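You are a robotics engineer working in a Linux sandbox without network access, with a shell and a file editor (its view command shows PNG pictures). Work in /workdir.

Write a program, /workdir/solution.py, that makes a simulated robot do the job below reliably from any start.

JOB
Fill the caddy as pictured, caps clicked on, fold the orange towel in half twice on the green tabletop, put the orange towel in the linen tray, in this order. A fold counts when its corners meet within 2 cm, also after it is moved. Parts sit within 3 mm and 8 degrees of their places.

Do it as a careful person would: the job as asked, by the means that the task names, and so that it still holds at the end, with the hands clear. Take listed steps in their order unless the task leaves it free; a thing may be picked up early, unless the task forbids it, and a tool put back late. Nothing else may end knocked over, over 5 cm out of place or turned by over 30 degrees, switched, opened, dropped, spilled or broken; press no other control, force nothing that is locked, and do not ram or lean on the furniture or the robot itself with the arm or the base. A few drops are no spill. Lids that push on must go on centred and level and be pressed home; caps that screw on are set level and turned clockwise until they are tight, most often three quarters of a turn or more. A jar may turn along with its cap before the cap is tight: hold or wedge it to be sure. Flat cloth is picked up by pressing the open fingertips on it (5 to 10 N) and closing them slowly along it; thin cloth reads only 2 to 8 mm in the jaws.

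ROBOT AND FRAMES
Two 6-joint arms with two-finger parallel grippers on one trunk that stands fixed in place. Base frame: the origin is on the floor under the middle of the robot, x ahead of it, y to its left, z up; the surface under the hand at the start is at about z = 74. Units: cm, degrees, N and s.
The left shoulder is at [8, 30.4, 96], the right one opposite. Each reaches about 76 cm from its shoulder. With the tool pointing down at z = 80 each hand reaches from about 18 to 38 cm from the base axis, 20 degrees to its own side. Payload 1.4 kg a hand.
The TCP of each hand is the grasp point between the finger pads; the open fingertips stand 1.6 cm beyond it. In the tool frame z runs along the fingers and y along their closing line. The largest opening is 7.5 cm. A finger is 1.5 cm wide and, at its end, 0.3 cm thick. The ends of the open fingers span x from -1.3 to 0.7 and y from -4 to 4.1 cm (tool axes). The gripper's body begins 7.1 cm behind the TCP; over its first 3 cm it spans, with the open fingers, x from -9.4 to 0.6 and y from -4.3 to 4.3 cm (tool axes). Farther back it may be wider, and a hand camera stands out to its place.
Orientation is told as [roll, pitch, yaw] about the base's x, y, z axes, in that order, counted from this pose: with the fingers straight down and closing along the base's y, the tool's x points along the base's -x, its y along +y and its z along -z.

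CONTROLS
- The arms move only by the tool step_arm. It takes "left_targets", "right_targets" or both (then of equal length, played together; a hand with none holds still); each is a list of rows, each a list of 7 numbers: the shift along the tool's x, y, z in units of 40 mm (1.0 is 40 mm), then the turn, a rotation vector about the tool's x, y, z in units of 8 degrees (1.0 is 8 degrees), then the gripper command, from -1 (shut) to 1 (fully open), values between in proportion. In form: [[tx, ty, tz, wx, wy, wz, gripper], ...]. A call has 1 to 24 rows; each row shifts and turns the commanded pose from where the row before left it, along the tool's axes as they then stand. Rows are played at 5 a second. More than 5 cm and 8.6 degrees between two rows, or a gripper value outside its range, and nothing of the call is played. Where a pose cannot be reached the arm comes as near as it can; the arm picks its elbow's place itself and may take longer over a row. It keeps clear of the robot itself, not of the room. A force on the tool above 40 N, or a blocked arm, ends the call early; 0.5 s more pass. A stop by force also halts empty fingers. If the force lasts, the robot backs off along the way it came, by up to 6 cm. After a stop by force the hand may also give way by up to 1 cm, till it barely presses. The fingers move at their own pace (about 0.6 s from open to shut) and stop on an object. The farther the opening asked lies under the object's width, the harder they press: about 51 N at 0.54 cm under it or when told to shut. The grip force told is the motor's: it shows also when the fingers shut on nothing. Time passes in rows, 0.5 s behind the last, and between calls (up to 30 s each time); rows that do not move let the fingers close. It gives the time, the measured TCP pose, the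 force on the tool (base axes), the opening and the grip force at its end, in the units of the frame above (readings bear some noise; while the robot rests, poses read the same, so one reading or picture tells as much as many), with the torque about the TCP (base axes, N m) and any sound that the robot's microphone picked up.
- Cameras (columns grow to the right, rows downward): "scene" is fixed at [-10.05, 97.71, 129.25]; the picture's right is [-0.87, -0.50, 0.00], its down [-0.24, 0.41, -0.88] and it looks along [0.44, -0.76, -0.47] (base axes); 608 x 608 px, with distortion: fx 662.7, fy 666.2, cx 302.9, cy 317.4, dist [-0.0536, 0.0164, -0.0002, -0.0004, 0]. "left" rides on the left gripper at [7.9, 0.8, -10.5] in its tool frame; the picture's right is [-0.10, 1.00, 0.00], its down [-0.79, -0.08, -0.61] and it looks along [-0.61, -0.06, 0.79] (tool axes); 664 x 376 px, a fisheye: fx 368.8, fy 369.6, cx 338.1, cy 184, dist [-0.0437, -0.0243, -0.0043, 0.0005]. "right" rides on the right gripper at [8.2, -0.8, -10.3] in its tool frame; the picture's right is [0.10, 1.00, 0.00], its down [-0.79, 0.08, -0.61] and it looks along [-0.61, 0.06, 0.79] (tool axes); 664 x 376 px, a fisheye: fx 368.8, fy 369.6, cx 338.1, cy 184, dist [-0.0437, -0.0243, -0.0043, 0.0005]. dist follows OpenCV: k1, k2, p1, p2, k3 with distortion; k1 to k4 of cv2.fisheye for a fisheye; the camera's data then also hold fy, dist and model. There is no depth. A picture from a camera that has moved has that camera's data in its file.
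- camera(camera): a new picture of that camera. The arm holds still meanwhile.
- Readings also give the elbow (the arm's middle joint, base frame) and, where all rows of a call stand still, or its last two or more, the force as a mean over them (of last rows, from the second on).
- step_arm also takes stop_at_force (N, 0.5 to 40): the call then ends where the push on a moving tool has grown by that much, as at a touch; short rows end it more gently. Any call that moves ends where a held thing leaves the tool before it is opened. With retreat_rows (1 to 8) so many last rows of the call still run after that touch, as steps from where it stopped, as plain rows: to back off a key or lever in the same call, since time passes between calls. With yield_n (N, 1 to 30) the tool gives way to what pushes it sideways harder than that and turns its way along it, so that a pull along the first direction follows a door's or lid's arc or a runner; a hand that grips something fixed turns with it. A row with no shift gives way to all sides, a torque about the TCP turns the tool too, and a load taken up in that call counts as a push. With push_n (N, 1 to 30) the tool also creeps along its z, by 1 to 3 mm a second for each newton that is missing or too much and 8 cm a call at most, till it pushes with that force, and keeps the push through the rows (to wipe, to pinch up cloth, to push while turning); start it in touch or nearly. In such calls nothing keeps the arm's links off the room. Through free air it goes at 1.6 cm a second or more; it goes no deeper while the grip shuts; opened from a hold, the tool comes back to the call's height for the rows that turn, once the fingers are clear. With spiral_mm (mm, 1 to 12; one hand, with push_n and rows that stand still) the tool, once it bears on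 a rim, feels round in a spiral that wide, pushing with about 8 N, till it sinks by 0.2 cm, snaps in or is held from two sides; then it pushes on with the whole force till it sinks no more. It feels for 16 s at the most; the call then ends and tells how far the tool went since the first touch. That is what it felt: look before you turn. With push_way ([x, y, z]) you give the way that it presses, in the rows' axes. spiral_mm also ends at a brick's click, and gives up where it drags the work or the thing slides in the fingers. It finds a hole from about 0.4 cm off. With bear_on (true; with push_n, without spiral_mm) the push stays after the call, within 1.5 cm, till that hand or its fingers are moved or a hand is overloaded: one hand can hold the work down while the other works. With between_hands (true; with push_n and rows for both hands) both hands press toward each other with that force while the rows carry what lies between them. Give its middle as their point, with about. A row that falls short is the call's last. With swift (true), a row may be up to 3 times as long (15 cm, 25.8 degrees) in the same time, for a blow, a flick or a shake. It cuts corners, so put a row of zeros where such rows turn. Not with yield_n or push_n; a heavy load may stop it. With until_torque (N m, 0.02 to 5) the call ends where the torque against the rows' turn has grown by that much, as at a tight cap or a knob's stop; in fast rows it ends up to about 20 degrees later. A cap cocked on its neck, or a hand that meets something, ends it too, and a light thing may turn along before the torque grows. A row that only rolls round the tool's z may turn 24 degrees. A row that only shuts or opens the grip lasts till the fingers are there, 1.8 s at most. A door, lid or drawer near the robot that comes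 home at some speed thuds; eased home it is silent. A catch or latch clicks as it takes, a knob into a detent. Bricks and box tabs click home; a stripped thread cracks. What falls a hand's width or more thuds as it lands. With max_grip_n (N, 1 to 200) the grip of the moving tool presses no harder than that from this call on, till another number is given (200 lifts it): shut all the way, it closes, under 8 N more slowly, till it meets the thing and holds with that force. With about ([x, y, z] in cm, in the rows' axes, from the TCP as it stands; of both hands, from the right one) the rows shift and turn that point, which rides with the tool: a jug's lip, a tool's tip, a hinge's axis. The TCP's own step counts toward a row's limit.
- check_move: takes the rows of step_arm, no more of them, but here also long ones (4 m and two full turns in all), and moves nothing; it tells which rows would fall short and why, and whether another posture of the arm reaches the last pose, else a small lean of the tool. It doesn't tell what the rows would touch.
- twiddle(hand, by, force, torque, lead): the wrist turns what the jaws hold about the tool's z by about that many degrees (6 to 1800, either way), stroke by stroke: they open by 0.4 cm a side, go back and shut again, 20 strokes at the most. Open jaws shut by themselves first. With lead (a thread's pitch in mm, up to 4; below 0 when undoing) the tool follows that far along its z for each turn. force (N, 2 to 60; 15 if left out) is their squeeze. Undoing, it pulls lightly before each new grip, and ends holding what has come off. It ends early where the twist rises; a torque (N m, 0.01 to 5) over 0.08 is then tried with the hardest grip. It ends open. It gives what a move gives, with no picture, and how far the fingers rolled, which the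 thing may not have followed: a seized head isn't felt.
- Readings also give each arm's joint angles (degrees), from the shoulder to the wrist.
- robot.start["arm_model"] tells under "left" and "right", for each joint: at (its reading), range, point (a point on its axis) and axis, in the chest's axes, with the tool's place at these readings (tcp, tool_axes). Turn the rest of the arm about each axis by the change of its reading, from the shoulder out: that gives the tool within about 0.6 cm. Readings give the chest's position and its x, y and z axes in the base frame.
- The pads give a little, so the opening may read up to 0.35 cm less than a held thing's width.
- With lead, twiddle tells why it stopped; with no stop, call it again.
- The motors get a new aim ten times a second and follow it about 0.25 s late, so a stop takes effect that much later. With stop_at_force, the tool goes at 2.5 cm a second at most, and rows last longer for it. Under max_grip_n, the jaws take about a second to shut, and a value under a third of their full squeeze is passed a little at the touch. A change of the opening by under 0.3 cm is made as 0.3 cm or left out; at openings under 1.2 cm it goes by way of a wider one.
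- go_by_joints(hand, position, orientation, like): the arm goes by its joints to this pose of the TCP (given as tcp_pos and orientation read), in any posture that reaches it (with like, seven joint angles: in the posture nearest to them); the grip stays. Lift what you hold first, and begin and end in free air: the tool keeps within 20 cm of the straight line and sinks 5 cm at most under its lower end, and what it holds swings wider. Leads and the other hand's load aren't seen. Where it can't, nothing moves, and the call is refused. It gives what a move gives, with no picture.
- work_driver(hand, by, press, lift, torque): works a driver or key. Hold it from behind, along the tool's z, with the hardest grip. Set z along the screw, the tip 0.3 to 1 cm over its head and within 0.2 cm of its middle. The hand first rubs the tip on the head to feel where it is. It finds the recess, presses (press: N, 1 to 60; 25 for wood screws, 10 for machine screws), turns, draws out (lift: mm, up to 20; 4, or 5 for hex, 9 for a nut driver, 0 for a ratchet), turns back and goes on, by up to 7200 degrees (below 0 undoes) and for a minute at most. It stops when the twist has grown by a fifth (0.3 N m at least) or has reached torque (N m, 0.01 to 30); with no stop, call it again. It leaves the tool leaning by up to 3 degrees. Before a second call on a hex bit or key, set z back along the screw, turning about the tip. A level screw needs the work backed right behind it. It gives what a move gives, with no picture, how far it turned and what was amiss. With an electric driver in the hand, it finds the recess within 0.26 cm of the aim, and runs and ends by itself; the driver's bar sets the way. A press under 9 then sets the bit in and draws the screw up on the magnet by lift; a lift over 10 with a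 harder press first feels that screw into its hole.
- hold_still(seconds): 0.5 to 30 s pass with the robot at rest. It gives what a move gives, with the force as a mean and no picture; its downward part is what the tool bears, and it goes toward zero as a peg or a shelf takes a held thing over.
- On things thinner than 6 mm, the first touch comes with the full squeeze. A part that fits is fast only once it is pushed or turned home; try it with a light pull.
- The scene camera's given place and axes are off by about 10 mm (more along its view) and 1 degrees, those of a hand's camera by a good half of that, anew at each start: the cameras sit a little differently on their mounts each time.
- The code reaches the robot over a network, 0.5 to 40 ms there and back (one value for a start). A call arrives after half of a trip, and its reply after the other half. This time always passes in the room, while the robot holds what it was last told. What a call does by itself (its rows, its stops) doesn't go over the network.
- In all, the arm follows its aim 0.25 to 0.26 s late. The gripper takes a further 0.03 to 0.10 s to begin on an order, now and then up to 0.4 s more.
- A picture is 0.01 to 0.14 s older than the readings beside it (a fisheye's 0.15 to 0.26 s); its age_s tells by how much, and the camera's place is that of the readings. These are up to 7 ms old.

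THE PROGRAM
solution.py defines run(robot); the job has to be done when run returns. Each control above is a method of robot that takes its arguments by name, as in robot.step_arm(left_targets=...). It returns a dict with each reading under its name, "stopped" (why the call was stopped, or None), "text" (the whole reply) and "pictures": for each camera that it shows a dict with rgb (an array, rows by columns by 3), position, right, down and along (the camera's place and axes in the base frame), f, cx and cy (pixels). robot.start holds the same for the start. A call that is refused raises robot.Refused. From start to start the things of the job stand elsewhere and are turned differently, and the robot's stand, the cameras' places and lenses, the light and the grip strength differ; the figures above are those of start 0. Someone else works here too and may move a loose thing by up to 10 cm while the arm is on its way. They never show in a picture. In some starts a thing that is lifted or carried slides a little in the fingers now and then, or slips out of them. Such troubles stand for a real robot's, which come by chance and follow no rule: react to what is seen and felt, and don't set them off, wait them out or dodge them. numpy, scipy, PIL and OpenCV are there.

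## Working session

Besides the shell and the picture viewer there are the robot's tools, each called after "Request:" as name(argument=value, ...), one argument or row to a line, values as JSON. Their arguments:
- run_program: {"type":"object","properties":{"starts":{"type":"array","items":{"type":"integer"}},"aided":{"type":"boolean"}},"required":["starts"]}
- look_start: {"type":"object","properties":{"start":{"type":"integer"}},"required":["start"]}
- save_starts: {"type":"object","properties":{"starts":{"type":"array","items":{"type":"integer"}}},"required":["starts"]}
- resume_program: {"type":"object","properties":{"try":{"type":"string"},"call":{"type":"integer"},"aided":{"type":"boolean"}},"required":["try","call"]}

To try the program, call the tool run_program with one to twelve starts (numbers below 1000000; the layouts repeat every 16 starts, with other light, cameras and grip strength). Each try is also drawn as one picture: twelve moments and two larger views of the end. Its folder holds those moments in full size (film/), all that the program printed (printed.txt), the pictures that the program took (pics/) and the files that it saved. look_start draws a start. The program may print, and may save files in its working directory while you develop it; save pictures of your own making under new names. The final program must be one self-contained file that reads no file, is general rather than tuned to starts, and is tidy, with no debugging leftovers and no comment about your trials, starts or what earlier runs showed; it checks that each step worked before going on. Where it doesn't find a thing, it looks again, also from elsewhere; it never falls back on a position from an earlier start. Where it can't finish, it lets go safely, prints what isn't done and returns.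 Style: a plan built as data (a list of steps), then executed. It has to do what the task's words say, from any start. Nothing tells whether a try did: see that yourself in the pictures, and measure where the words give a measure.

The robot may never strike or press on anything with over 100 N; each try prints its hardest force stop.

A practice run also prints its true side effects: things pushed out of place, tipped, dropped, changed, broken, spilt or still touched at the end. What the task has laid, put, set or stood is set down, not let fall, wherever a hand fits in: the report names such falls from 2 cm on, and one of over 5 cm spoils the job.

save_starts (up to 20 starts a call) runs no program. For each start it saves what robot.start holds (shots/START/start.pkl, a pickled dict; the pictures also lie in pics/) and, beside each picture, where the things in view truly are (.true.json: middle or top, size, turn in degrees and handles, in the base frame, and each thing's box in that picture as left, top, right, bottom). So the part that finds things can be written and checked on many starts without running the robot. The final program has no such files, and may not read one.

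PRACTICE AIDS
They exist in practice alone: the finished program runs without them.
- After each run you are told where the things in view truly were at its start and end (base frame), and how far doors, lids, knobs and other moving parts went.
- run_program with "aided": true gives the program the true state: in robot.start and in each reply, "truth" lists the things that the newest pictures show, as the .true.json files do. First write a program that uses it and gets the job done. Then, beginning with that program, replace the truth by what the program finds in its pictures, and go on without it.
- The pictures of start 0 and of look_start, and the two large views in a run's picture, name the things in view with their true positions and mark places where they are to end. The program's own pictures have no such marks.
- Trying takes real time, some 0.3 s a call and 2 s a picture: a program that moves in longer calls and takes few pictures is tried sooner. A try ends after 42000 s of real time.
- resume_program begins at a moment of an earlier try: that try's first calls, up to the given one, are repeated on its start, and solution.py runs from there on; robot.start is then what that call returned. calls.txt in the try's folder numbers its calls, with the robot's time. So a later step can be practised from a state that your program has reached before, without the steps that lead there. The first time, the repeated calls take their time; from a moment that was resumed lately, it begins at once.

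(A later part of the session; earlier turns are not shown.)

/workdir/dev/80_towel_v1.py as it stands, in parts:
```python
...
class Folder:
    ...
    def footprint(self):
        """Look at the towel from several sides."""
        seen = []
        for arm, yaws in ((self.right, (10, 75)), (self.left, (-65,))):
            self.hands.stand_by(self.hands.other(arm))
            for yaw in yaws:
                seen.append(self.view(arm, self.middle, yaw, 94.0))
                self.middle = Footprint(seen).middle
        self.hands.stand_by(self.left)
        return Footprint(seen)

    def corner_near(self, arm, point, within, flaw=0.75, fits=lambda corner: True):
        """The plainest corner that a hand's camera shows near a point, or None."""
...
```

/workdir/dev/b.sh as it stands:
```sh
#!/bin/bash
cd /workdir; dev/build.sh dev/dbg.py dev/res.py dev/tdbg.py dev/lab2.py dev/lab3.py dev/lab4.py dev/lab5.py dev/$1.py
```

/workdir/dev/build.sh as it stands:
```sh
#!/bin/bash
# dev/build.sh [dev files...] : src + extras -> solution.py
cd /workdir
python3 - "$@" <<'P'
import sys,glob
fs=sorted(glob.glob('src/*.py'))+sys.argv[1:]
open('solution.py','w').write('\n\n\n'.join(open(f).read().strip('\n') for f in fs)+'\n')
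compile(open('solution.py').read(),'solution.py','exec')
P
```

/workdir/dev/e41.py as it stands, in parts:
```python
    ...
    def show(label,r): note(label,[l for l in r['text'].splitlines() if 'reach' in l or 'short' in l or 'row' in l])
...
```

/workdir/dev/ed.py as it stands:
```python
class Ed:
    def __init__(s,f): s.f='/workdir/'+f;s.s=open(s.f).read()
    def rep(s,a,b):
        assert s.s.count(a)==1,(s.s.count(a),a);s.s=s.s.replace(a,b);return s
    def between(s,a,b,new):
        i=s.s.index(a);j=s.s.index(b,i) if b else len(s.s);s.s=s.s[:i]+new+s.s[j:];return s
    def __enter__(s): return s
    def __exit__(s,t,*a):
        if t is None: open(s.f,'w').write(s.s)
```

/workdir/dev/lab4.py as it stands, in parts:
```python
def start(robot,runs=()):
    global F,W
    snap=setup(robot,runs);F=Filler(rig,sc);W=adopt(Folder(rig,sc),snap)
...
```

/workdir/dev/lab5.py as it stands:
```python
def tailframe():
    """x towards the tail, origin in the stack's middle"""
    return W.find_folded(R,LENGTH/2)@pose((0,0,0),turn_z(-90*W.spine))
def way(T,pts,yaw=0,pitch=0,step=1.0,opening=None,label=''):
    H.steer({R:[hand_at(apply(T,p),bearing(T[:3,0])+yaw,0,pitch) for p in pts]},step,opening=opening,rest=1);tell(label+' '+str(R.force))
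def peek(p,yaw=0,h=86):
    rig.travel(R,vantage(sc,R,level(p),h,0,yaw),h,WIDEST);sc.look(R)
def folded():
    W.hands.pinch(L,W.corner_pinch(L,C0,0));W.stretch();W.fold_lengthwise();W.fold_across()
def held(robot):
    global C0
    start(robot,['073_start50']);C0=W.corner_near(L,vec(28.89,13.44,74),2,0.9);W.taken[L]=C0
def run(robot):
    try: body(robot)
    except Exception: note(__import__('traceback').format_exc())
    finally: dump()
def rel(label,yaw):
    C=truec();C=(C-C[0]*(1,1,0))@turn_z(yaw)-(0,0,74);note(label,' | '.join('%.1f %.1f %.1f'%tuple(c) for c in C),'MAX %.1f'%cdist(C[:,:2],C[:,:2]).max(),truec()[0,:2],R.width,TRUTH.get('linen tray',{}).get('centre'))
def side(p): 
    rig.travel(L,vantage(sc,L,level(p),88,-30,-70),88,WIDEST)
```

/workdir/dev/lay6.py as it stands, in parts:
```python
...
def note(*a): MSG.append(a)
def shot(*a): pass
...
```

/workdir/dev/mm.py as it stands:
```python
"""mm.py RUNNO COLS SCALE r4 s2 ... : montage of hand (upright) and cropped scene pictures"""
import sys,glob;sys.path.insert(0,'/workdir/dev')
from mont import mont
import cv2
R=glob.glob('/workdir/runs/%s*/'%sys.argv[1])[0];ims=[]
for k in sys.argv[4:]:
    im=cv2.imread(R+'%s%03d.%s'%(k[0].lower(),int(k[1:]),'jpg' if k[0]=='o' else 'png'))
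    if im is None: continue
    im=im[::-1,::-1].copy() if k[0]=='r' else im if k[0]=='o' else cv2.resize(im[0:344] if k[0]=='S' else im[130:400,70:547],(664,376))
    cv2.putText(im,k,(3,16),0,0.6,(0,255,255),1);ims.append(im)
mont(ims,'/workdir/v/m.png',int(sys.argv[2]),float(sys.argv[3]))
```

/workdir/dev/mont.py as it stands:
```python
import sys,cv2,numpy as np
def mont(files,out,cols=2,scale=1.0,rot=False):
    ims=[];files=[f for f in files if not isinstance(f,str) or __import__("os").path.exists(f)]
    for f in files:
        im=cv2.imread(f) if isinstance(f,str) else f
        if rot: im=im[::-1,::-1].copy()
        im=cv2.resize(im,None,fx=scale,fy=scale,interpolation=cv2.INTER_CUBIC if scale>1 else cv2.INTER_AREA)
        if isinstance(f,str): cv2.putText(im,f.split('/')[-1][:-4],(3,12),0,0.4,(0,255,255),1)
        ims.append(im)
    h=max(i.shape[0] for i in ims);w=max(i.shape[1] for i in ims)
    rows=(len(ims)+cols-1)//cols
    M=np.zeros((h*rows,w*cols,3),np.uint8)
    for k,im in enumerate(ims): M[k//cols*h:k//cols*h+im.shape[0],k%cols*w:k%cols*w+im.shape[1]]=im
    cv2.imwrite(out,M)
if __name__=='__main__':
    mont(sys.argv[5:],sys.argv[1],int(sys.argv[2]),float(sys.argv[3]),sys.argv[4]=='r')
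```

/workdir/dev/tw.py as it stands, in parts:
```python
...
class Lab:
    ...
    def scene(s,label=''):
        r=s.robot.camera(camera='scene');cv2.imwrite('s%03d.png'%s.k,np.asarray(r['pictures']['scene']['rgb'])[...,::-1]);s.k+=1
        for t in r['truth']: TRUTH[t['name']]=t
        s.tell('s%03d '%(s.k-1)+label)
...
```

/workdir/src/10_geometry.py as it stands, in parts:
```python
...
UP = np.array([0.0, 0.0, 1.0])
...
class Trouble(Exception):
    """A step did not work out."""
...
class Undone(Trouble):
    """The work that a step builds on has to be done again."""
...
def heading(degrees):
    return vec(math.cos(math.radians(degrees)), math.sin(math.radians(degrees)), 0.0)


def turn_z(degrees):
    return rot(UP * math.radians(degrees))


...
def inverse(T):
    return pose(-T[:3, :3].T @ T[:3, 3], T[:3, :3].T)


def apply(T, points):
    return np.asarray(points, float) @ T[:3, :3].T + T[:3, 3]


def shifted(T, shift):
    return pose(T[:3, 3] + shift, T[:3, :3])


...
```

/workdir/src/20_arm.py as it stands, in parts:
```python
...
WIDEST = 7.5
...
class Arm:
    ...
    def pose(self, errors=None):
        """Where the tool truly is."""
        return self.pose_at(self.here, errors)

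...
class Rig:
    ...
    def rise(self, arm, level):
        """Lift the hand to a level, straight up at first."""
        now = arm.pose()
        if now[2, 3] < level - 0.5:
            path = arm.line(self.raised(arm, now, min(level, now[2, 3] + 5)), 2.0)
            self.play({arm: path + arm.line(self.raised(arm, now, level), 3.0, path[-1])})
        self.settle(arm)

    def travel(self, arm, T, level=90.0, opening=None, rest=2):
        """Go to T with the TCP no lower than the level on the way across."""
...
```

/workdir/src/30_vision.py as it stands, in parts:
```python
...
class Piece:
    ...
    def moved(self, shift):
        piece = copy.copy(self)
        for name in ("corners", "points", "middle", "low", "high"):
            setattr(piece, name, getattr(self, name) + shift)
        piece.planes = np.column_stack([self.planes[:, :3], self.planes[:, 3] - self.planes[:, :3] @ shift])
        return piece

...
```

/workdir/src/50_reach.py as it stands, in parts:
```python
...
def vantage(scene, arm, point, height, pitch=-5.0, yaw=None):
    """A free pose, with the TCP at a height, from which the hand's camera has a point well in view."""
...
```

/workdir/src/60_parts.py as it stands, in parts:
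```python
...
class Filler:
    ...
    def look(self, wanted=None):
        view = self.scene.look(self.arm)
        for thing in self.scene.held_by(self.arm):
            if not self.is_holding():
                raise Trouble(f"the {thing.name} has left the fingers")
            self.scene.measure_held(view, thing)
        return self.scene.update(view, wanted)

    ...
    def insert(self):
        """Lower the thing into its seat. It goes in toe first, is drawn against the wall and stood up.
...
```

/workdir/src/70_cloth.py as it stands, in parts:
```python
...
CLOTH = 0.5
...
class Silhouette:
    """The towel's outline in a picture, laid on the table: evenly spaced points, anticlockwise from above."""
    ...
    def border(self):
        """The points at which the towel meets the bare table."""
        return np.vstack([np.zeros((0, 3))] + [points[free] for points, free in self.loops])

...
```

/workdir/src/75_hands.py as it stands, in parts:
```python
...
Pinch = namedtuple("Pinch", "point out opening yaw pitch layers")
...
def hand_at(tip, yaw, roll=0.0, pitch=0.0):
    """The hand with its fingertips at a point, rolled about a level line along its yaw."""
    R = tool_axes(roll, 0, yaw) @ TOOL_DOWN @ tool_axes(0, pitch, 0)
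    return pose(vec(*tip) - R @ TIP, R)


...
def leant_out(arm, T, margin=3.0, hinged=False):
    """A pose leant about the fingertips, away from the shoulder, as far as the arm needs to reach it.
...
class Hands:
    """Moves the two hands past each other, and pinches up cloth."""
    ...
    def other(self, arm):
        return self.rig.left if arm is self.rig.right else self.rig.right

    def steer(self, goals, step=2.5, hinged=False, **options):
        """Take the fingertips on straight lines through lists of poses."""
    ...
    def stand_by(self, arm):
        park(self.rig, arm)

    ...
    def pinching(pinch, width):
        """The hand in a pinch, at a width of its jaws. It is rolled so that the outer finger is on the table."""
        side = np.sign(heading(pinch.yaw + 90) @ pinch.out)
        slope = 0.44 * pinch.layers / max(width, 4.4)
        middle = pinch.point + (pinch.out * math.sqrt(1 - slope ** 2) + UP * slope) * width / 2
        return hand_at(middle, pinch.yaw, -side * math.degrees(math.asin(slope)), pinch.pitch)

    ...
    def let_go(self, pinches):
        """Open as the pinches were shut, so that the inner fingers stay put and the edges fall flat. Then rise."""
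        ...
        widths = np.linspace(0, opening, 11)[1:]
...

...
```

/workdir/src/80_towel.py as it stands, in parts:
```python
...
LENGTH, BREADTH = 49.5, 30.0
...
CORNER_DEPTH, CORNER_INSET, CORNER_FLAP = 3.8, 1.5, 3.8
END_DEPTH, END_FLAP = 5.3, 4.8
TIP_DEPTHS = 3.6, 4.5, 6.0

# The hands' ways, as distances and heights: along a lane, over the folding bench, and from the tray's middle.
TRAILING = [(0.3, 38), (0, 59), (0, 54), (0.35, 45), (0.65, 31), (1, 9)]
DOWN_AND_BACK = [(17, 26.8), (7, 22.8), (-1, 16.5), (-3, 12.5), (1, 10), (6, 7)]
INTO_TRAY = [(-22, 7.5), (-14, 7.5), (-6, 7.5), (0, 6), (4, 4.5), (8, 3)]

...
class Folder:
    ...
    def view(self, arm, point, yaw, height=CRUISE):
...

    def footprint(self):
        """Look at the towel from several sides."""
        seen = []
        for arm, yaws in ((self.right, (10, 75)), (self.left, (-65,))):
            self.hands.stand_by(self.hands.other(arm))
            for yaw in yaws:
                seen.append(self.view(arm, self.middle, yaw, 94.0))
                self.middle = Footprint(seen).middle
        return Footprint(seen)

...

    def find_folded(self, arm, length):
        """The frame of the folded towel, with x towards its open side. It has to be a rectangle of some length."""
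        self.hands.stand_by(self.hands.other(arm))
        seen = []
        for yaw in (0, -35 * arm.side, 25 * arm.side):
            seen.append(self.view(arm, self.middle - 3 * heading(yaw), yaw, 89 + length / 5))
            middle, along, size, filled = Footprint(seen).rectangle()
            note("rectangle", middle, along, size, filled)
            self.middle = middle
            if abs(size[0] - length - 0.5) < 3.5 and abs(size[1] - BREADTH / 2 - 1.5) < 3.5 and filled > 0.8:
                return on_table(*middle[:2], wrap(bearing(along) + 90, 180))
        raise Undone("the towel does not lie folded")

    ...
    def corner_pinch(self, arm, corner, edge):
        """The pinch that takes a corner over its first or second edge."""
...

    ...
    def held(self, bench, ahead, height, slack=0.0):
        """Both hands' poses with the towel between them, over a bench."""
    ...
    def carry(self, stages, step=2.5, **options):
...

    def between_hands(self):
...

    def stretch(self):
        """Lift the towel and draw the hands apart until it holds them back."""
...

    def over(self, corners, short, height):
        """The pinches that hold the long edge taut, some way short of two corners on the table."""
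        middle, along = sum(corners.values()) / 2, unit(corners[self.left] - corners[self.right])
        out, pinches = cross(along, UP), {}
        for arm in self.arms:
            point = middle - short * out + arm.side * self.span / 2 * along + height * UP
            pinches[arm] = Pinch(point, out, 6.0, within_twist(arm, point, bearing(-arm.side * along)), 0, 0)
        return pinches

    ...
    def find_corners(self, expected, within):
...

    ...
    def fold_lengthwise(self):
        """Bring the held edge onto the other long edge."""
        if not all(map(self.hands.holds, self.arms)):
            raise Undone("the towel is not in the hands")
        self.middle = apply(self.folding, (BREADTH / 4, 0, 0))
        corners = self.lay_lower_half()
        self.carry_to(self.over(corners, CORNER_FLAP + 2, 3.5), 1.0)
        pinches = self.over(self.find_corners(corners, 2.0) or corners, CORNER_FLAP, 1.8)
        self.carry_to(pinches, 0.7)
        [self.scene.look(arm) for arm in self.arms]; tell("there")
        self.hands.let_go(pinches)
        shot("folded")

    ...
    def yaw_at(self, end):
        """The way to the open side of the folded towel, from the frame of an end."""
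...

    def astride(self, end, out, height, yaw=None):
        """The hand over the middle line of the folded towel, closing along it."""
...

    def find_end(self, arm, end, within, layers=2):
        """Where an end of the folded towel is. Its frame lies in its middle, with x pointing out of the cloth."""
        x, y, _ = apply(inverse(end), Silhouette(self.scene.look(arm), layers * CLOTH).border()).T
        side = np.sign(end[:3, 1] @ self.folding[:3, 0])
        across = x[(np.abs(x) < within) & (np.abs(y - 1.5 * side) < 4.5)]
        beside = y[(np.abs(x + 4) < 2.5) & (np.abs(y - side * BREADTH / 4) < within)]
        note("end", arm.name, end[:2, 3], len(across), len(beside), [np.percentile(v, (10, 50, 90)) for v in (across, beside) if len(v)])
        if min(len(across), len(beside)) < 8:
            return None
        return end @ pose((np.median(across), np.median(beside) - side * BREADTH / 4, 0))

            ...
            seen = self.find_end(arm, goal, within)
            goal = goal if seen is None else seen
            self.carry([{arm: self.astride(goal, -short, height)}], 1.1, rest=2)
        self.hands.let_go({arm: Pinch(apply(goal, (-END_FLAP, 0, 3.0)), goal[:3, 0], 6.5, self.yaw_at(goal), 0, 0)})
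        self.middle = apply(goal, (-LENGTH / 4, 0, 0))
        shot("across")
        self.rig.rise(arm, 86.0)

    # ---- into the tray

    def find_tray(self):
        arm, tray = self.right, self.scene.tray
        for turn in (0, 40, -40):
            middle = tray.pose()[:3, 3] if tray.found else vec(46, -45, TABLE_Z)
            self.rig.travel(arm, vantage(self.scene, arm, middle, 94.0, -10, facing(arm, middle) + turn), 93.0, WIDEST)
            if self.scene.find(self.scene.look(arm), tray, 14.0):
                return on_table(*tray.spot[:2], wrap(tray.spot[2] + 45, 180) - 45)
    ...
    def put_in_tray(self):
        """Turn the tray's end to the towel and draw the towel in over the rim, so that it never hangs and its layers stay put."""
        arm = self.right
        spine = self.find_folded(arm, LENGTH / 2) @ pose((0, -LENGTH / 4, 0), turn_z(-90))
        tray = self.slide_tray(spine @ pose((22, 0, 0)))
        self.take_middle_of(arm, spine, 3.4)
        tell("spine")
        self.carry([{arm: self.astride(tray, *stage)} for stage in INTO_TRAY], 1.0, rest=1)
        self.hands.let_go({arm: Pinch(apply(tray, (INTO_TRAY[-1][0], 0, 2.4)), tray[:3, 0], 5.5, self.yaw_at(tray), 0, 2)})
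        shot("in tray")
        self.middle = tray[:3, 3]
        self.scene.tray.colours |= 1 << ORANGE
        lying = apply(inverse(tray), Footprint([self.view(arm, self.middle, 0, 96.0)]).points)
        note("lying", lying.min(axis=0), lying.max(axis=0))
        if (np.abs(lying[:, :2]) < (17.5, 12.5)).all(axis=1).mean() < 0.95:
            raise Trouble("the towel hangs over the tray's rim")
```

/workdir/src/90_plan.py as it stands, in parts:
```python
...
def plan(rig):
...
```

View /workdir/v/m.png

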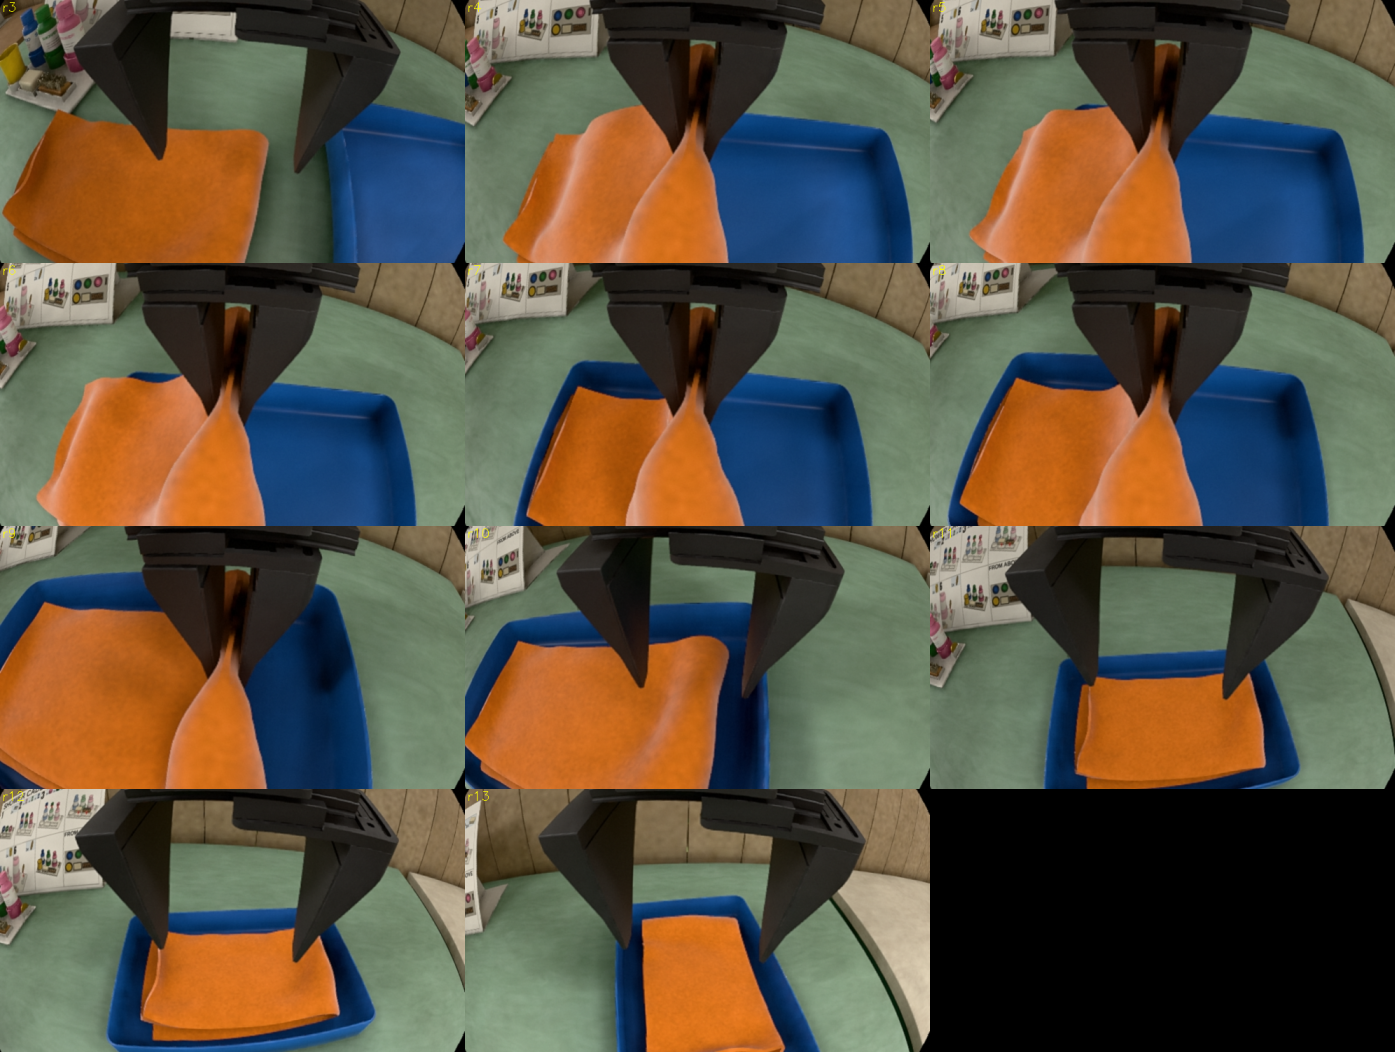

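```bash
cd /workdir && python3 - <<'EOF'
import sys;sys.path.insert(0,'dev')
from ed import Ed
with Ed('src/80_towel.py') as e:
    e.rep('[(-22, 7.5), (-14, 7.5), (-6, 7.5), (0, 6), (4, 4.5), (8, 3)]','[(-22, 7.5), (-14, 9), (-7, 11), (-2, 12), (2, 9), (5, 6), (7.7, 3)]')
EOF
cat runs/074_start50/log.txt | cut -c1-260 | head -40; python3 dev/mm.py 074 3 0.7 r1 r2 r3 r4 r5 r6 r7 r8 r9 r10 r11
```

```text
  [-1 c0] resumed 073_start50 137 0.024494897427828358
  [0 c487] corners left [28.89 13.44] [([28.6, 13.4], 94, 0.21, -44)]
  [0 c487] pinched left [32.38 11.86] -91 0 0.42
  [0 c487] span 49.808348568088455 46.916284570111365
  [0 c487] s0 hang 43.7 18.1 77.8 | 50.5 -30.7 76.9 | 49.4 -30.5 104.0 | 41.9 17.0 103.7 sides 49.3 27.1 48.1 26.0 open 0.12 L 41.8 16.2 103.8 0.42 R 49.9 -29.5 103.6 0.42
  [0 c487] s1 back 40.7 16.5 74.3 | 49.3 -31.8 74.3 | 38.4 -33.0 81.3 | 31.9 14.6 80.9 sides 49.1 13.0 48.0 11.2 open 0.57 L 31.8 13.4 81.1 0.42 R 39.0 -32.0 80.9 0.42
  [1 c500] corners left [39.47 16.98] [([40.3, 17.0], 94, 0.36, -123)]
  [2 c501] corners right [ 48.07 -31.77] [([49.9, -31.2], 89, 0.16, 145)]
  [3 c503] corners left [40.31 17.03] [([40.3, 17.1], 95, 0.37, -123)]
  [4 c504] corners right [ 49.88 -31.24] [([50.0, -31.3], 89, 0.16, 144)]
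  [6 c507] there 41.1 16.3 74.6 | 49.4 -31.7 74.3 | 45.6 -31.8 76.3 | 37.5 15.8 75.7 sides 48.7 4.3 48.3 3.8 open 0.52 L 37.3 14.8 75.8 0.42 R 46.1 -30.7 75.8 0.42
  [6 c507] s2 folded 41.2 16.6 74.3 | 49.3 -31.9 74.3 | 48.4 -32.5 75.2 | 41.7 16.1 75.8 sides 49.2 1.4 49.1 1.7 open 0.52 L 39.2 16.9 78.4 5.97 R 49.2 -31.0 78.9 5.97
  [7 c513] rectangle [38.77 -8.5  74.  ] [ 0.15 -0.99  0.  ] (52.638160233075325, 16.338759491731455) 0.8130414616494663
  [8 c515] end right [ 42.43 -32.98] 66 34 [array([-0.22,  0.01,  0.1 ]), array([7.6 , 7.63, 7.66])]
  [8 c515] pinched right [ 41.77 -27.73] 8 0 0.8
  [9 c523] end right [35.12 15.98] 61 34 [array([-0.83, -0.75, -0.7 ]), array([-7.22, -7.18, -6.98])]
  [10 c525] end right [34.91 15.19] 60 34 [array([-0.03,  0.01,  0.05]), array([-7.83, -7.76, -7.44])]
  [10 c525] s3 across 40.8 15.4 74.3 | 42.4 14.7 77.2 | 41.4 16.2 75.6 | 41.6 15.0 75.1 sides 3.4 2.4 1.3 1.2 open 0.26 L 30.2 44.0 97.7 7.49 R 35.2 13.8 80.2 6.54
  [11 c532] rectangle [37.76  3.34 74.  ] [ 0.17 -0.99  0.  ] (27.038523123601706, 18.167923394259784) 0.8107137301569183
  [12 c534]  [ -9.4 -12.6  -1.3] 40.8 15.4 74.3 | 42.4 14.7 77.2 | 41.4 16.2 75.6 | 41.6 15.0 75.1 sides 3.4 2.4 1.3 1.2 open 0.26 L 30.2 44.0 97.7 7.49 R 37.8 11.4 81.7 7.37
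  [12 c534] pat [-5.4 -7.1  3.7] 41.0 15.6 74.3 | 42.6 14.9 77.1 | 41.6 16.4 75.6 | 41.7 15.2 75.0 sides 3.3 2.3 1.3 1.1 open 0.27 L 30.2 44.0 97.7 7.49 R 37.7 11.3 76.2 7.37
  [12 c534] up [ 9.7 12.9 -0.2] 41.0 15.6 74.3 | 42.5 14.9 77.1 | 41.6 16.4 75.6 | 41.7 15.1 75.0 sides 3.3 2.3 1.4 1.1 open 0.27 L 30.2 44.0 97.7 7.49 R 37.8 11.2 78.8 7.37
  [12 c534] stroke [-4.4 -7.6  2.1] 40.7 27.8 74.3 | 42.1 27.0 77.1 | 41.3 28.5 75.6 | 41.3 27.3 75.0 sides 3.2 2.3 1.3 1.0 open 0.26 L 30.2 44.0 97.7 7.49 R 37.3 13.8 76.7 7.37
  [12 c534] up [-3.1 -4.6 -1. ] 40.7 27.8 74.3 | 42.1 27.0 77.1 | 41.3 28.5 75.6 | 41.3 27.3 75.0 sides 3.2 2.3 1.3 1.0 open 0.26 L 30.2 44.0 97.7 7.49 R 37.3 14.8 79.6 7.37
  [14 c544] tray [ 51.55 -53.45] 6.666640373414053 [50.2, -54.2, 76.2]
  [14 c544] tray wall 0.3
  [15 c551] tray [ 51.12 -45.04] 7.022065211072444 [50.0, -45.8, 76.2]
  [16 c553] rectangle [36.18 17.45 74.  ] [ 0.06 -1.    0.  ] (27.247421046763808, 18.48326827264673) 0.8617584679277391
  [18 c557] end right [36.95  5.1 ] 61 34 [array([0.53, 0.85, 1.26]), array([7.2 , 7.39, 7.8 ])]
  [18 c557] pinched right [36.56  9.53] 4 0 1.03
  [18 c557] spine 40.0 28.7 74.3 | 41.4 28.0 77.1 | 40.6 29.5 75.6 | 40.7 28.3 75.0 sides 3.2 2.3 1.3 1.1 open 0.24 L 30.2 44.0 97.7 7.49 R 36.7 9.7 76.4 1.03
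  [18 c557] s4 over 63.6 -52.6 80.9 | 67.6 -53.7 86.1 | 66.2 -51.8 82.5 | 63.9 -50.2 81.8 sides 6.7 4.3 2.9 2.6 open 0.09 L 30.2 44.0 97.7 7.49 R 64.2 -45.2 103.1 0.87
  [18 c557] s5 in tray 61.2 -52.7 74.7 | 61.3 -53.0 77.2 | 63.6 -50.7 75.4 | 61.7 -50.0 75.3 sides 2.5 3.7 2.0 2.8 open 0.26 L 30.2 44.0 97.7 7.49 R 41.9 -48.7 79.4 5.47
  [19 c574] lying [-12.9  -12.48   0.  ] [14.21  6.66  0.  ]
  [20 c576]  [1.7 0.9 0.8] 61.2 -52.7 74.7 | 61.3 -53.0 77.2 | 63.6 -50.7 75.4 | 61.7 -50.0 75.3 sides 2.5 3.7 2.0 2.8 open 0.26 L 30.2 44.0 97.7 7.49 R 36.8 -45.8 82.4 7.3
  [20 c576] down [ 0.7 -0.1  1.9] 61.2 -52.7 74.7 | 61.3 -53.0 77.2 | 63.6 -50.7 75.4 | 61.7 -50.0 75.3 sides 2.5 3.7 2.0 2.8 open 0.26 L 30.2 44.0 97.7 7.49 R 36.8 -45.9 75.0 7.3
  [20 c576] push -10.5 [ 2.1 -1.5  1.5] 62.9 -52.6 74.7 | 63.0 -52.9 77.2 | 65.2 -50.6 75.4 | 63.3 -49.9 75.3 sides 2.5 3.7 2.0 2.8 open 0.26 L 30.2 44.0 97.7 7.49 R 40.1 -45.4 74.9 7.3
  [20 c576] push -9.5 [-3.5  1.3  1.6] 64.1 -52.6 74.7 | 64.2 -52.9 77.2 | 66.4 -50.6 75.4 | 64.5 -49.9 75.3 sides 2.5 3.7 2.0 2.8 open 0.25 L 30.2 44.0 97.7 7.49 R 42.3 -45.5 74.9 7.3
  [20 c576] push -8.5 [-3.3  0.6  1.1] 64.1 -52.7 74.7 | 64.2 -52.9 77.2 | 66.4 -50.6 75.4 | 64.5 -49.9 75.3 sides 2.5 3.7 2.0 2.9 open 0.25 L 30.2 44.0 97.7 7.49 R 42.4 -45.3 75.0 7.3
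  [20 c576] off [ 0.5  1.1 -2.8] 63.9 -52.7 74.7 | 64.0 -53.0 77.2 | 66.2 -50.6 75.4 | 64.3 -49.9 75.3 sides 2.5 3.7 2.0 2.9 open 0.26 L 30.2 44.0 97.7 7.49 R 39.4 -45.9 82.1 7.3
```

View /workdir/v/m.png

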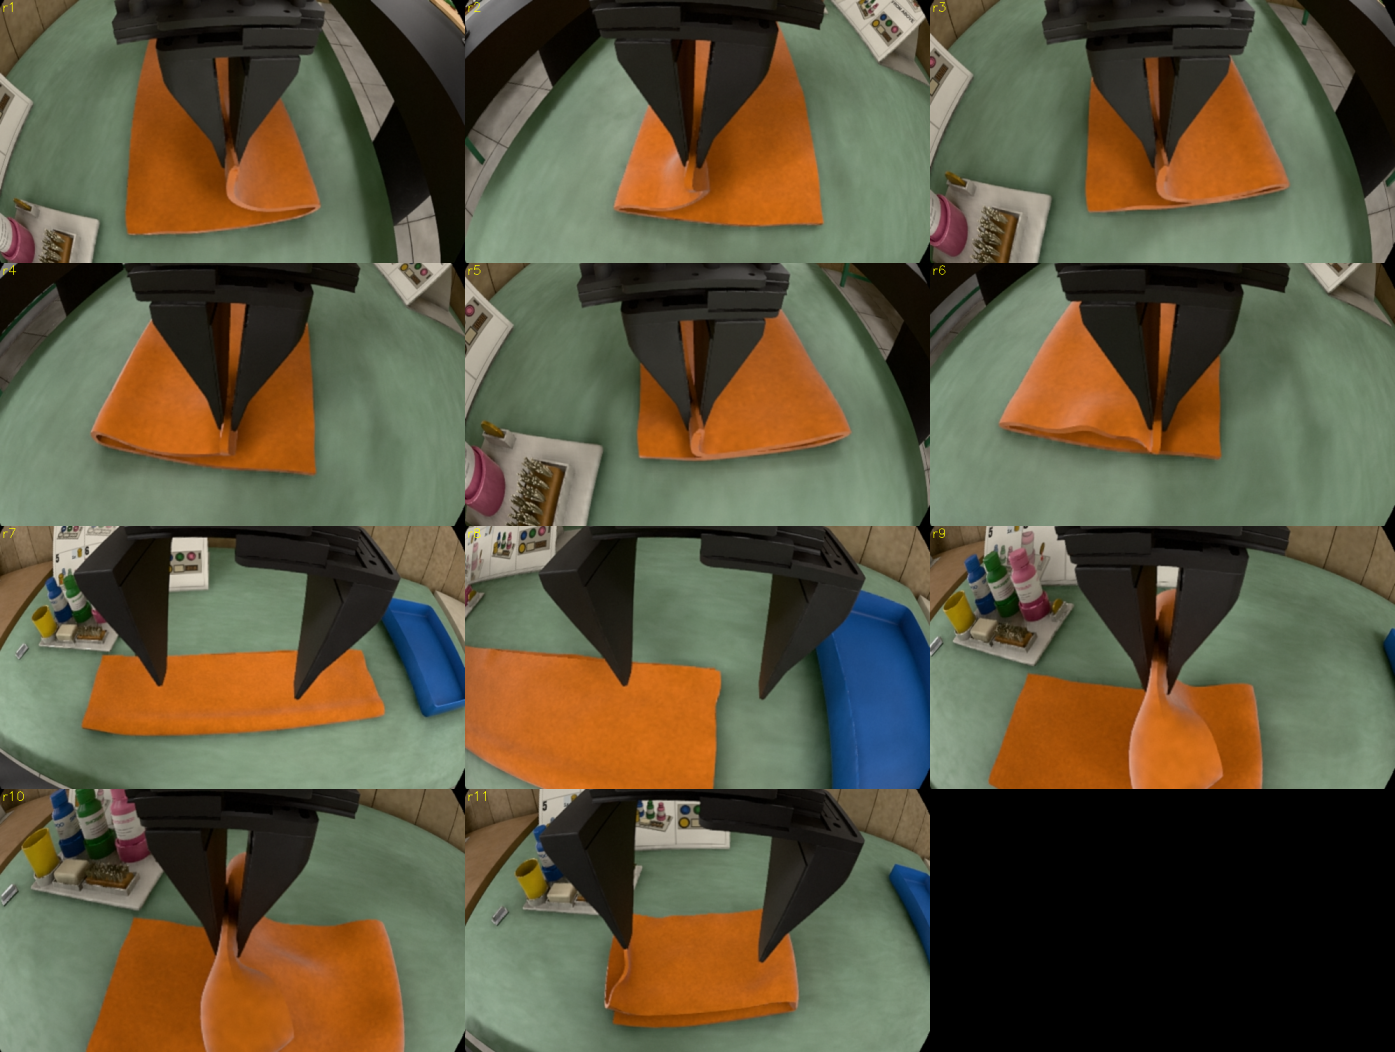

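```bash
cd /workdir && python3 - <<'EOF'
import sys;sys.path.insert(0,'dev')
from ed import Ed
with Ed('src/80_towel.py') as e:
    e.rep('''    def over(self, corners, short, height):
        """The pinches that hold the long edge taut, some way short of two corners on the table."""''','''    def over(self, corners, short, height, slack=0.0):
        """The pinches that hold the long edge some way short of two corners on the table."""''')
    e.rep("point = middle - short * out + arm.side * self.span / 2 * along + height * UP","point = middle - short * out + (CREEP + arm.side * (self.span - slack)) / 2 * along + height * UP")
    e.rep('''        pinches = self.over(self.find_corners(corners, 2.0) or corners, CORNER_FLAP, 1.8)
''','''        pinches = self.over(self.find_corners(corners, 2.0) or corners, CORNER_FLAP, 1.9, 0.8 * (self.span - self.between_hands()))
''')
    e.rep('''TIP_DEPTHS = 3.6, 4.5, 6.0
''','''TIP_DEPTHS = 3.6, 4.5, 6.0

# The second fold pushes the inner layer out by this much at the end that is moved. The first fold allows for half of it.
CREEP = 0.9
''')
    a=e.s.index("    def find_end(");b=e.s.index("    # ---- into the tray")
    e.s=e.s[:a]+'''    def find_end(self, end, within, layers=2, breadth=None):
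        """The frame and the breadth of an end of the folded towel, or None. With the breadth given, the crease need not show.

        The frame lies a quarter of the towel's breadth from the crease, with x pointing out of the cloth.
        """
        x, y, _ = apply(inverse(end), Silhouette(self.scene.look(self.right), layers * CLOTH).border()).T
        side, near = np.sign(end[:3, 1] @ self.folding[:3, 0]), np.abs(x + 4) < 2.5
        y = side * y + BREADTH / 4
        across = x[(np.abs(x) < within) & (np.abs(y - 9) < 4.5)]
        open_side = y[near & (np.abs(y - BREADTH / 2 - 0.5) < within + 1)]
        crease = y[near & (np.abs(y) < within)] if breadth is None else open_side - breadth
        note("end", end[:2, 3], [(len(v), np.percentile(v, (10, 50, 90))) for v in (across, open_side, crease) if len(v)])
        if min(len(across), len(open_side), len(crease)) < 8:
            return None
        return end @ pose((np.median(across), side * np.median(crease), 0)), np.median(open_side) - np.median(crease)

    def look_at_end(self, end, layers):
        above = shifted(self.astride(end, -2.5, 9), -5.5 * heading(self.yaw_at(end)))
        self.rig.travel(self.right, leant_out(self.right, above, hinged=True), 86.0, WIDEST)
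        found = self.find_end(end, 3.5, layers)
        if found is None:
            raise Trouble("the towel has been moved")
        return found

    def take_middle_of(self, end, layers):
        """Look at an end of the folded towel and pinch it up. Returns where it was."""
        arm, (end, _) = self.right, self.look_at_end(end, layers)
        pinches = (self.hands.plan(arm, apply(end, (-END_DEPTH, 0, 0)), end[:3, 0], opening, [self.yaw_at(end)], 0, layers)
                   for opening in (WIDEST, 7.0, 6.5, 6.1))
        pinch = next(filter(None, pinches), None)
        if pinch is None:
            raise Undone("the hand has no room beside the towel")
        self.hands.steer({arm: [shifted(Hands.pinching(pinch, pinch.opening), 3.5 * UP)]}, opening=pinch.opening, rest=1)
        if not self.hands.pinch(arm, pinch):
            raise Trouble("the fingers missed the towel")
        return end

    def fold_across(self):
        """Lay the right end of the strip on its left end, crease on crease."""
        arm, strip = self.right, self.find_folded(LENGTH)
        goal, breadth = self.look_at_end(strip @ pose((0, LENGTH / 2, 0), turn_z(90)), 2)
        end = self.take_middle_of(strip @ pose((0, -LENGTH / 2, 0), turn_z(-90)), 2)
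        self.carry([{arm: self.astride(end, *stage)} for stage in ((-11, 9), (-21, 14), (-31, 13))], 1.2, rest=2)
        for within, short, height in ((4.0, 11, 8.5), (1.5, END_FLAP, 3.2)):
            goal, breadth = self.find_end(goal, within, 2, breadth) or (goal, breadth)
            self.carry([{arm: self.astride(goal, -short, height)}], 1.1, rest=2)
        self.hands.let_go({arm: Pinch(apply(goal, (-END_FLAP, 0, 3.0)), goal[:3, 0], 6.5, self.yaw_at(goal), 0, 0)})
        self.middle = apply(goal, (-LENGTH / 4, 0, 0))
        shot("across")
        self.rig.rise(arm, 86.0)

'''+e.s[b:]
    e.rep('''    def find_folded(self, arm, length):''','''    def find_folded(self, length):''')
    e.rep('''        self.hands.stand_by(self.hands.other(arm))
        seen = []
        for yaw in (0, -35 * arm.side, 25 * arm.side):
            seen.append(self.view(arm, self.middle''','''        self.hands.stand_by(self.left)
        seen = []
        for yaw in (0, 35, -25):
            seen.append(self.view(self.right, self.middle''')
    e.rep("self.find_folded(arm, LENGTH / 2)","self.find_folded(LENGTH / 2)")
    e.rep("self.take_middle_of(arm, spine, 3.4)","self.take_middle_of(spine, 3.4)")
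EOF
cat > dev/e46.py <<'EOF'
def body(robot):
    held(robot);W.hands.pinch(L,W.corner_pinch(L,C0,0));W.stretch();W.fold_lengthwise();rel('once',-80);W.fold_across();rel('twice',-80);W.put_in_tray();rel('tray',-80)
EOF
dev/b.sh e46
```

```text
(no output)
```

Request:
resume_program(
  try="073_start50",
  call=486,
  aided=true,
)

```text
start 50: the program ran to its end; ended at 1020 s after 72 calls; force stops 0; side effects: none; picture: runs/078_start50/film.png
truly, at the start (base frame, cm): shampoo bottle middle [30.0, 36.7, 79.1], turned -24.0 degrees; shower gel bottle middle [41.6, -1.2, 79.1], turned 56.0 degrees; conditioner bottle middle [23.8, 22.1, 79.1], turned -7.0 degrees; tooth mug middle [32.0, 49.7, 77.5], turned -137.0 degrees; guest soap middle [34.2, 7.7, 75.1], turned 158.0 degrees; small nail brush middle [37.7, 32.1, 75.2], turned 124.0 degrees; shower coin middle [45.4, 11.8, 75.8], turned -110.0 degrees; blue bottle cap middle [33.5, 42.7, 75.0], turned -45.0 degrees; green bottle cap middle [35.9, 16.7, 75.0], turned -14.0 degrees; pink bottle cap middle [27.6, 28.6, 75.0], turned 55.0 degrees; orange towel middle [43.0, -15.5, 76.2], its own corners [[39.0, -11.4, 74.2], [54.1, -17.4, 74.3], [50.9, -25.7, 75.2], [30.7, -9.9, 74.3]], 25% lying open; green tabletop top [52.0, -11.0, 74.0], turned 90.0 degrees; kit basket top [50.5, -45.3, 74.4], turned -84.0 degrees; token holder middle [45.6, 11.7, 74.7], turned -110.0 degrees; shower caddy middle [50.0, 26.5, 75.7], turned -90.0 degrees; leaflet middle [70.8, 21.8, 87.3], turned -82.0 degrees
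truly, at the end (base frame, cm): shampoo bottle middle [53.2, 33.7, 79.9], turned -34.0 degrees; shower gel bottle middle [53.2, 27.6, 79.9], turned 86.0 degrees; conditioner bottle middle [53.3, 21.3, 79.9], turned -9.0 degrees; tooth mug middle [46.9, 34.3, 78.3], turned -156.0 degrees; guest soap middle [46.8, 28.2, 75.9], turned -90.0 degrees; small nail brush middle [46.8, 21.5, 76.1], turned -90.0 degrees; shower coin middle [53.4, 16.8, 76.1], turned -90.0 degrees; blue bottle cap middle [53.2, 33.7, 84.9], turned -6.0 degrees; green bottle cap middle [53.2, 27.6, 84.9], turned -4.0 degrees; pink bottle cap middle [53.3, 21.3, 84.9], turned 95.0 degrees; orange towel middle [43.9, -30.6, 75.6], its own corners [[47.7, -17.2, 74.8], [47.6, -18.4, 77.4], [46.8, -17.1, 76.0], [47.6, -17.2, 75.7]], 26% lying open; green tabletop top [52.0, -11.0, 74.0], turned 90.0 degrees; kit basket top [44.2, -31.1, 74.4], turned -168.0 degrees; linen tray middle [44.2, -31.1, 76.2], turned -168.0 degrees; token holder middle [41.6, 43.2, 74.7], turned -110.0 degrees; shower caddy middle [49.9, 26.5, 75.7], turned -90.0 degrees
```

```bash
cd /workdir; cat runs/078_start50/log.txt | cut -c1-240; python3 dev/mm.py 078 3 0.6 r5 r6 r7 r8 r9 r10 r11 r12 r15 r16
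```

```text
  [-1 c0] resumed 073_start50 137 0.031622776601681994
  [0 c487] corners left [28.89 13.44] [([28.6, 13.4], 94, 0.23, -44)]
  [0 c487] pinched left [32.38 11.84] -91 0 0.42
  [0 c487] span 49.820479121284244 46.94399254944678
  [0 c487] s0 hang 43.8 17.9 77.8 | 50.0 -31.0 77.5 | 49.4 -30.5 104.6 | 42.0 17.0 103.7 sides 49.3 27.1 48.1 26.0 open 0.12 L 41.9 16.3 103.9 0.42 R 49.9 -29.5 104.1 0.42
  [0 c487] s1 back 40.8 16.4 74.3 | 49.3 -31.9 74.3 | 38.4 -33.1 81.3 | 31.9 14.4 80.9 sides 49.0 13.0 47.9 11.3 open 0.57 L 31.8 13.3 81.0 0.42 R 39.0 -32.1 80.8 0.42
  [1 c500] corners left [39.47 16.98] [([40.5, 17.0], 94, 0.35, -124)]
  [2 c501] corners right [ 48.07 -31.77] [([49.9, -31.3], 88, 0.23, 144)]
  [3 c503] corners left [40.47 16.99] [([40.4, 17.1], 93, 0.35, -124)]
  [4 c504] corners right [ 49.91 -31.29] [([50.0, -31.4], 89, 0.2, 145)]
  [6 c507] there 41.0 16.3 74.5 | 49.3 -31.9 74.3 | 45.5 -31.4 76.4 | 37.4 16.0 75.8 sides 48.9 4.4 48.1 3.8 open 0.52 L 37.2 15.0 75.8 0.42 R 46.1 -30.3 75.9 0.42
  [6 c507] s2 folded 41.0 16.4 74.3 | 49.3 -31.9 74.3 | 48.6 -31.6 75.3 | 41.1 16.8 75.5 sides 49.0 1.3 49.0 1.3 open 0.52 L 39.1 16.9 78.4 6.0 R 48.6 -29.9 78.7 5.97
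  [6 c507] once 0.0 0.0 0.3 | 49.0 -0.2 0.3 | 48.6 -0.9 1.3 | -0.4 0.2 1.5 MAX 49.4 [41.  16.4] 5.97 [50.2, -54.2, 76.2]
  [7 c513] rectangle [38.75 -8.25 74.  ] [ 0.18 -0.98  0.  ] (51.902018162972475, 16.173332704471257) 0.8377722577946444
  [8 c515] end [34.42 16.12] [(61, array([0.3 , 0.42, 0.54])), (34, array([14.76, 15.  , 15.16])), (33, array([-0.29, -0.25, -0.22]))]
  [9 c517] end [ 43.08 -32.62] [(70, array([-0.13,  0.04,  0.17])), (34, array([14.77, 14.87, 14.98])), (34, array([-0.17, -0.12, -0.1 ]))]
  [9 c517] pinched right [ 42.04 -27.46] 10 0 0.99
  [10 c525] end [34.1  16.49] [(61, array([-1.13, -1.11, -1.  ])), (33, array([14.92, 15.05, 15.09])), (33, array([-0.32, -0.2 , -0.15]))]
  [11 c527] end [34.1  15.36] [(61, array([-0.09, -0.06,  0.07])), (31, array([15.15, 15.37, 15.44])), (31, array([-0.1 ,  0.13,  0.2 ]))]
  [11 c527] s3 across 40.8 15.6 74.3 | 40.8 14.8 77.0 | 40.2 16.1 75.6 | 41.0 15.8 75.3 sides 2.8 2.0 0.9 1.0 open 0.27 L 30.3 43.9 97.7 7.49 R 33.8 12.9 78.6 6.5
  [11 c527] twice 0.0 0.0 0.3 | 0.8 -0.1 3.0 | -0.6 -0.5 1.6 | -0.2 0.2 1.3 MAX 1.4 [40.8 15.6] 6.5 [50.2, -54.2, 76.2]
  [12 c534] rectangle [37.3   3.04 74.  ] [ 0.22 -0.98  0.  ] (26.4943529884839, 17.383278518363326) 0.8375696423172281
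  [13 c536] tray [ 51.56 -53.48] 6.6540861749448945 [ 44.75 -30.52] -77.47119862609637 [50.2, -54.2, 76.2]
  [13 c536] tray wall 0.3
  [14 c544] tray [ 45.08 -30.51] -76.76965150530566 [ 44.75 -30.52] -77.47119862609637 [44.2, -31.1, 76.2]
  [15 c546] end [39.98 -9.04] [(77, array([-0.  ,  0.19,  0.34])), (34, array([15.15, 15.2 , 15.25])), (34, array([-0.89, -0.8 , -0.73]))]
  [15 c546] pinched right [38.09 -4.22] 13 0 1.18
  [15 c546] spine 40.6 15.5 74.3 | 40.5 14.6 77.0 | 40.0 15.9 75.6 | 40.7 15.8 75.3 sides 2.8 2.0 0.8 1.0 open 0.23 L 30.3 43.9 97.7 7.49 R 38.6 -4.2 76.3 1.18
  [15 c546] s4 in tray 47.7 -17.2 74.8 | 47.6 -18.4 77.4 | 46.8 -17.1 76.0 | 47.6 -17.2 75.7 sides 2.9 2.1 0.9 0.9 open 0.26 L 30.3 43.9 97.7 7.49 R 48.1 -40.9 80.2 5.51
  [16 c558] lying [-13.94  -7.97   0.  ] [12.94  8.78  0.  ]
  [16 c558] tray 0.0 0.0 0.8 | 1.2 -0.3 3.4 | -0.3 -0.9 2.0 | -0.0 -0.1 1.7 MAX 1.5 [ 47.7 -17.2] 7.3 [44.2, -31.1, 76.2]
```

View /workdir/v/m.png

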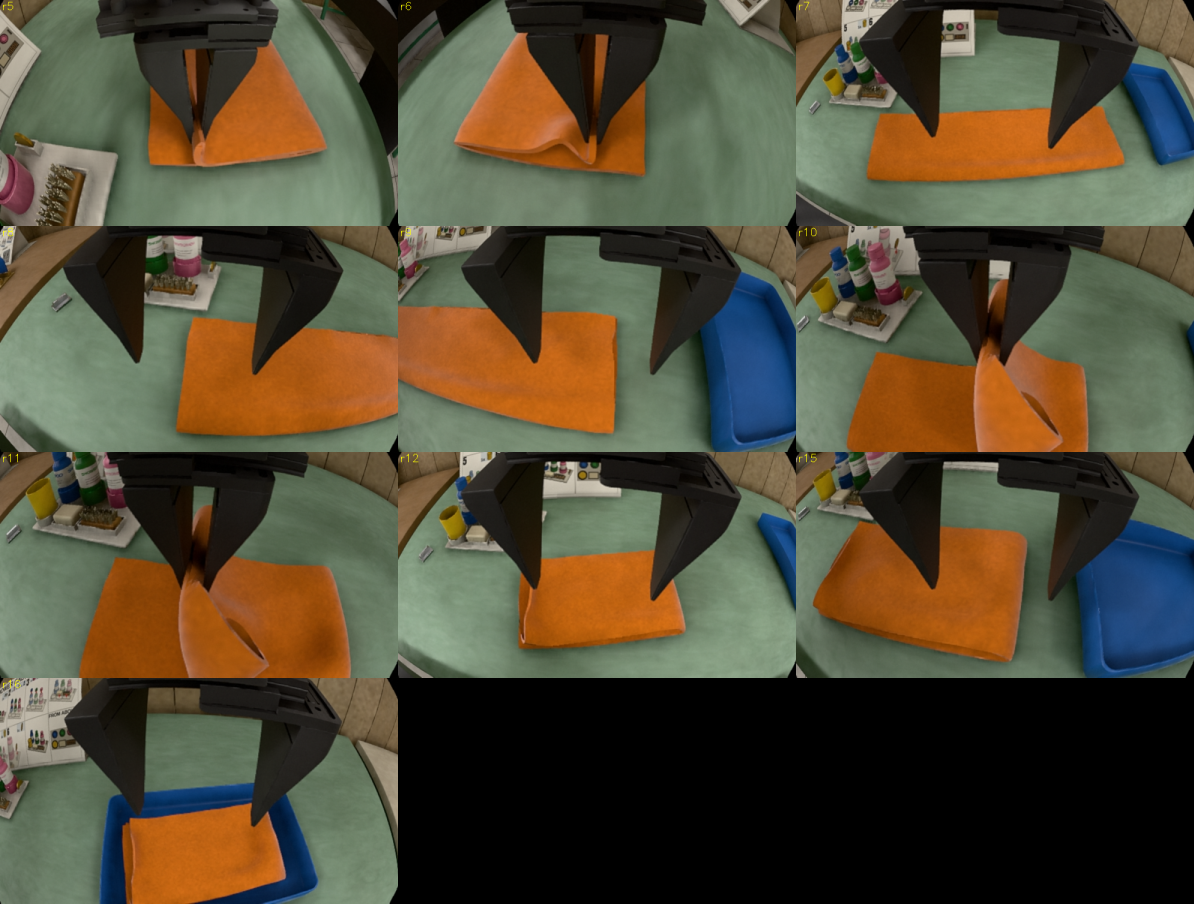

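```bash
cd /workdir; cat > dev/e47.py <<'EOF'
def body(robot):
    start(robot,['078_start50']);rel('start',-80)
    T=W.find_folded(LENGTH/2)@pose((0,LENGTH/4,0),turn_z(90))
    end,b=W.look_at_end(T,3.4);corner=apply(end,(-1,-7,1))
    def sideview():
        H.stand_by(R);rig.travel(L,vantage(sc,L,corner,79,-25,-75),86,WIDEST);sc.look(L);H.stand_by(L)
    sideview()
    for out,lat in((-2.0,-6.0),):
        P=lambda h:hand_at(apply(end,(out,lat,h)),W.yaw_at(end))
        rig.travel(R,leant_out(R,P(8)),86,0.0);H.steer({R:[P(4),P(1.0)]},0.7,rest=10);rel('pat %s'%R.force,-80);sc.look(R);H.steer({R:[P(8)]},0.7,rest=3);rel('up',-80)
    sideview();rel('end',-80)
EOF
dev/b.sh e47
```

```text
(no output)
```

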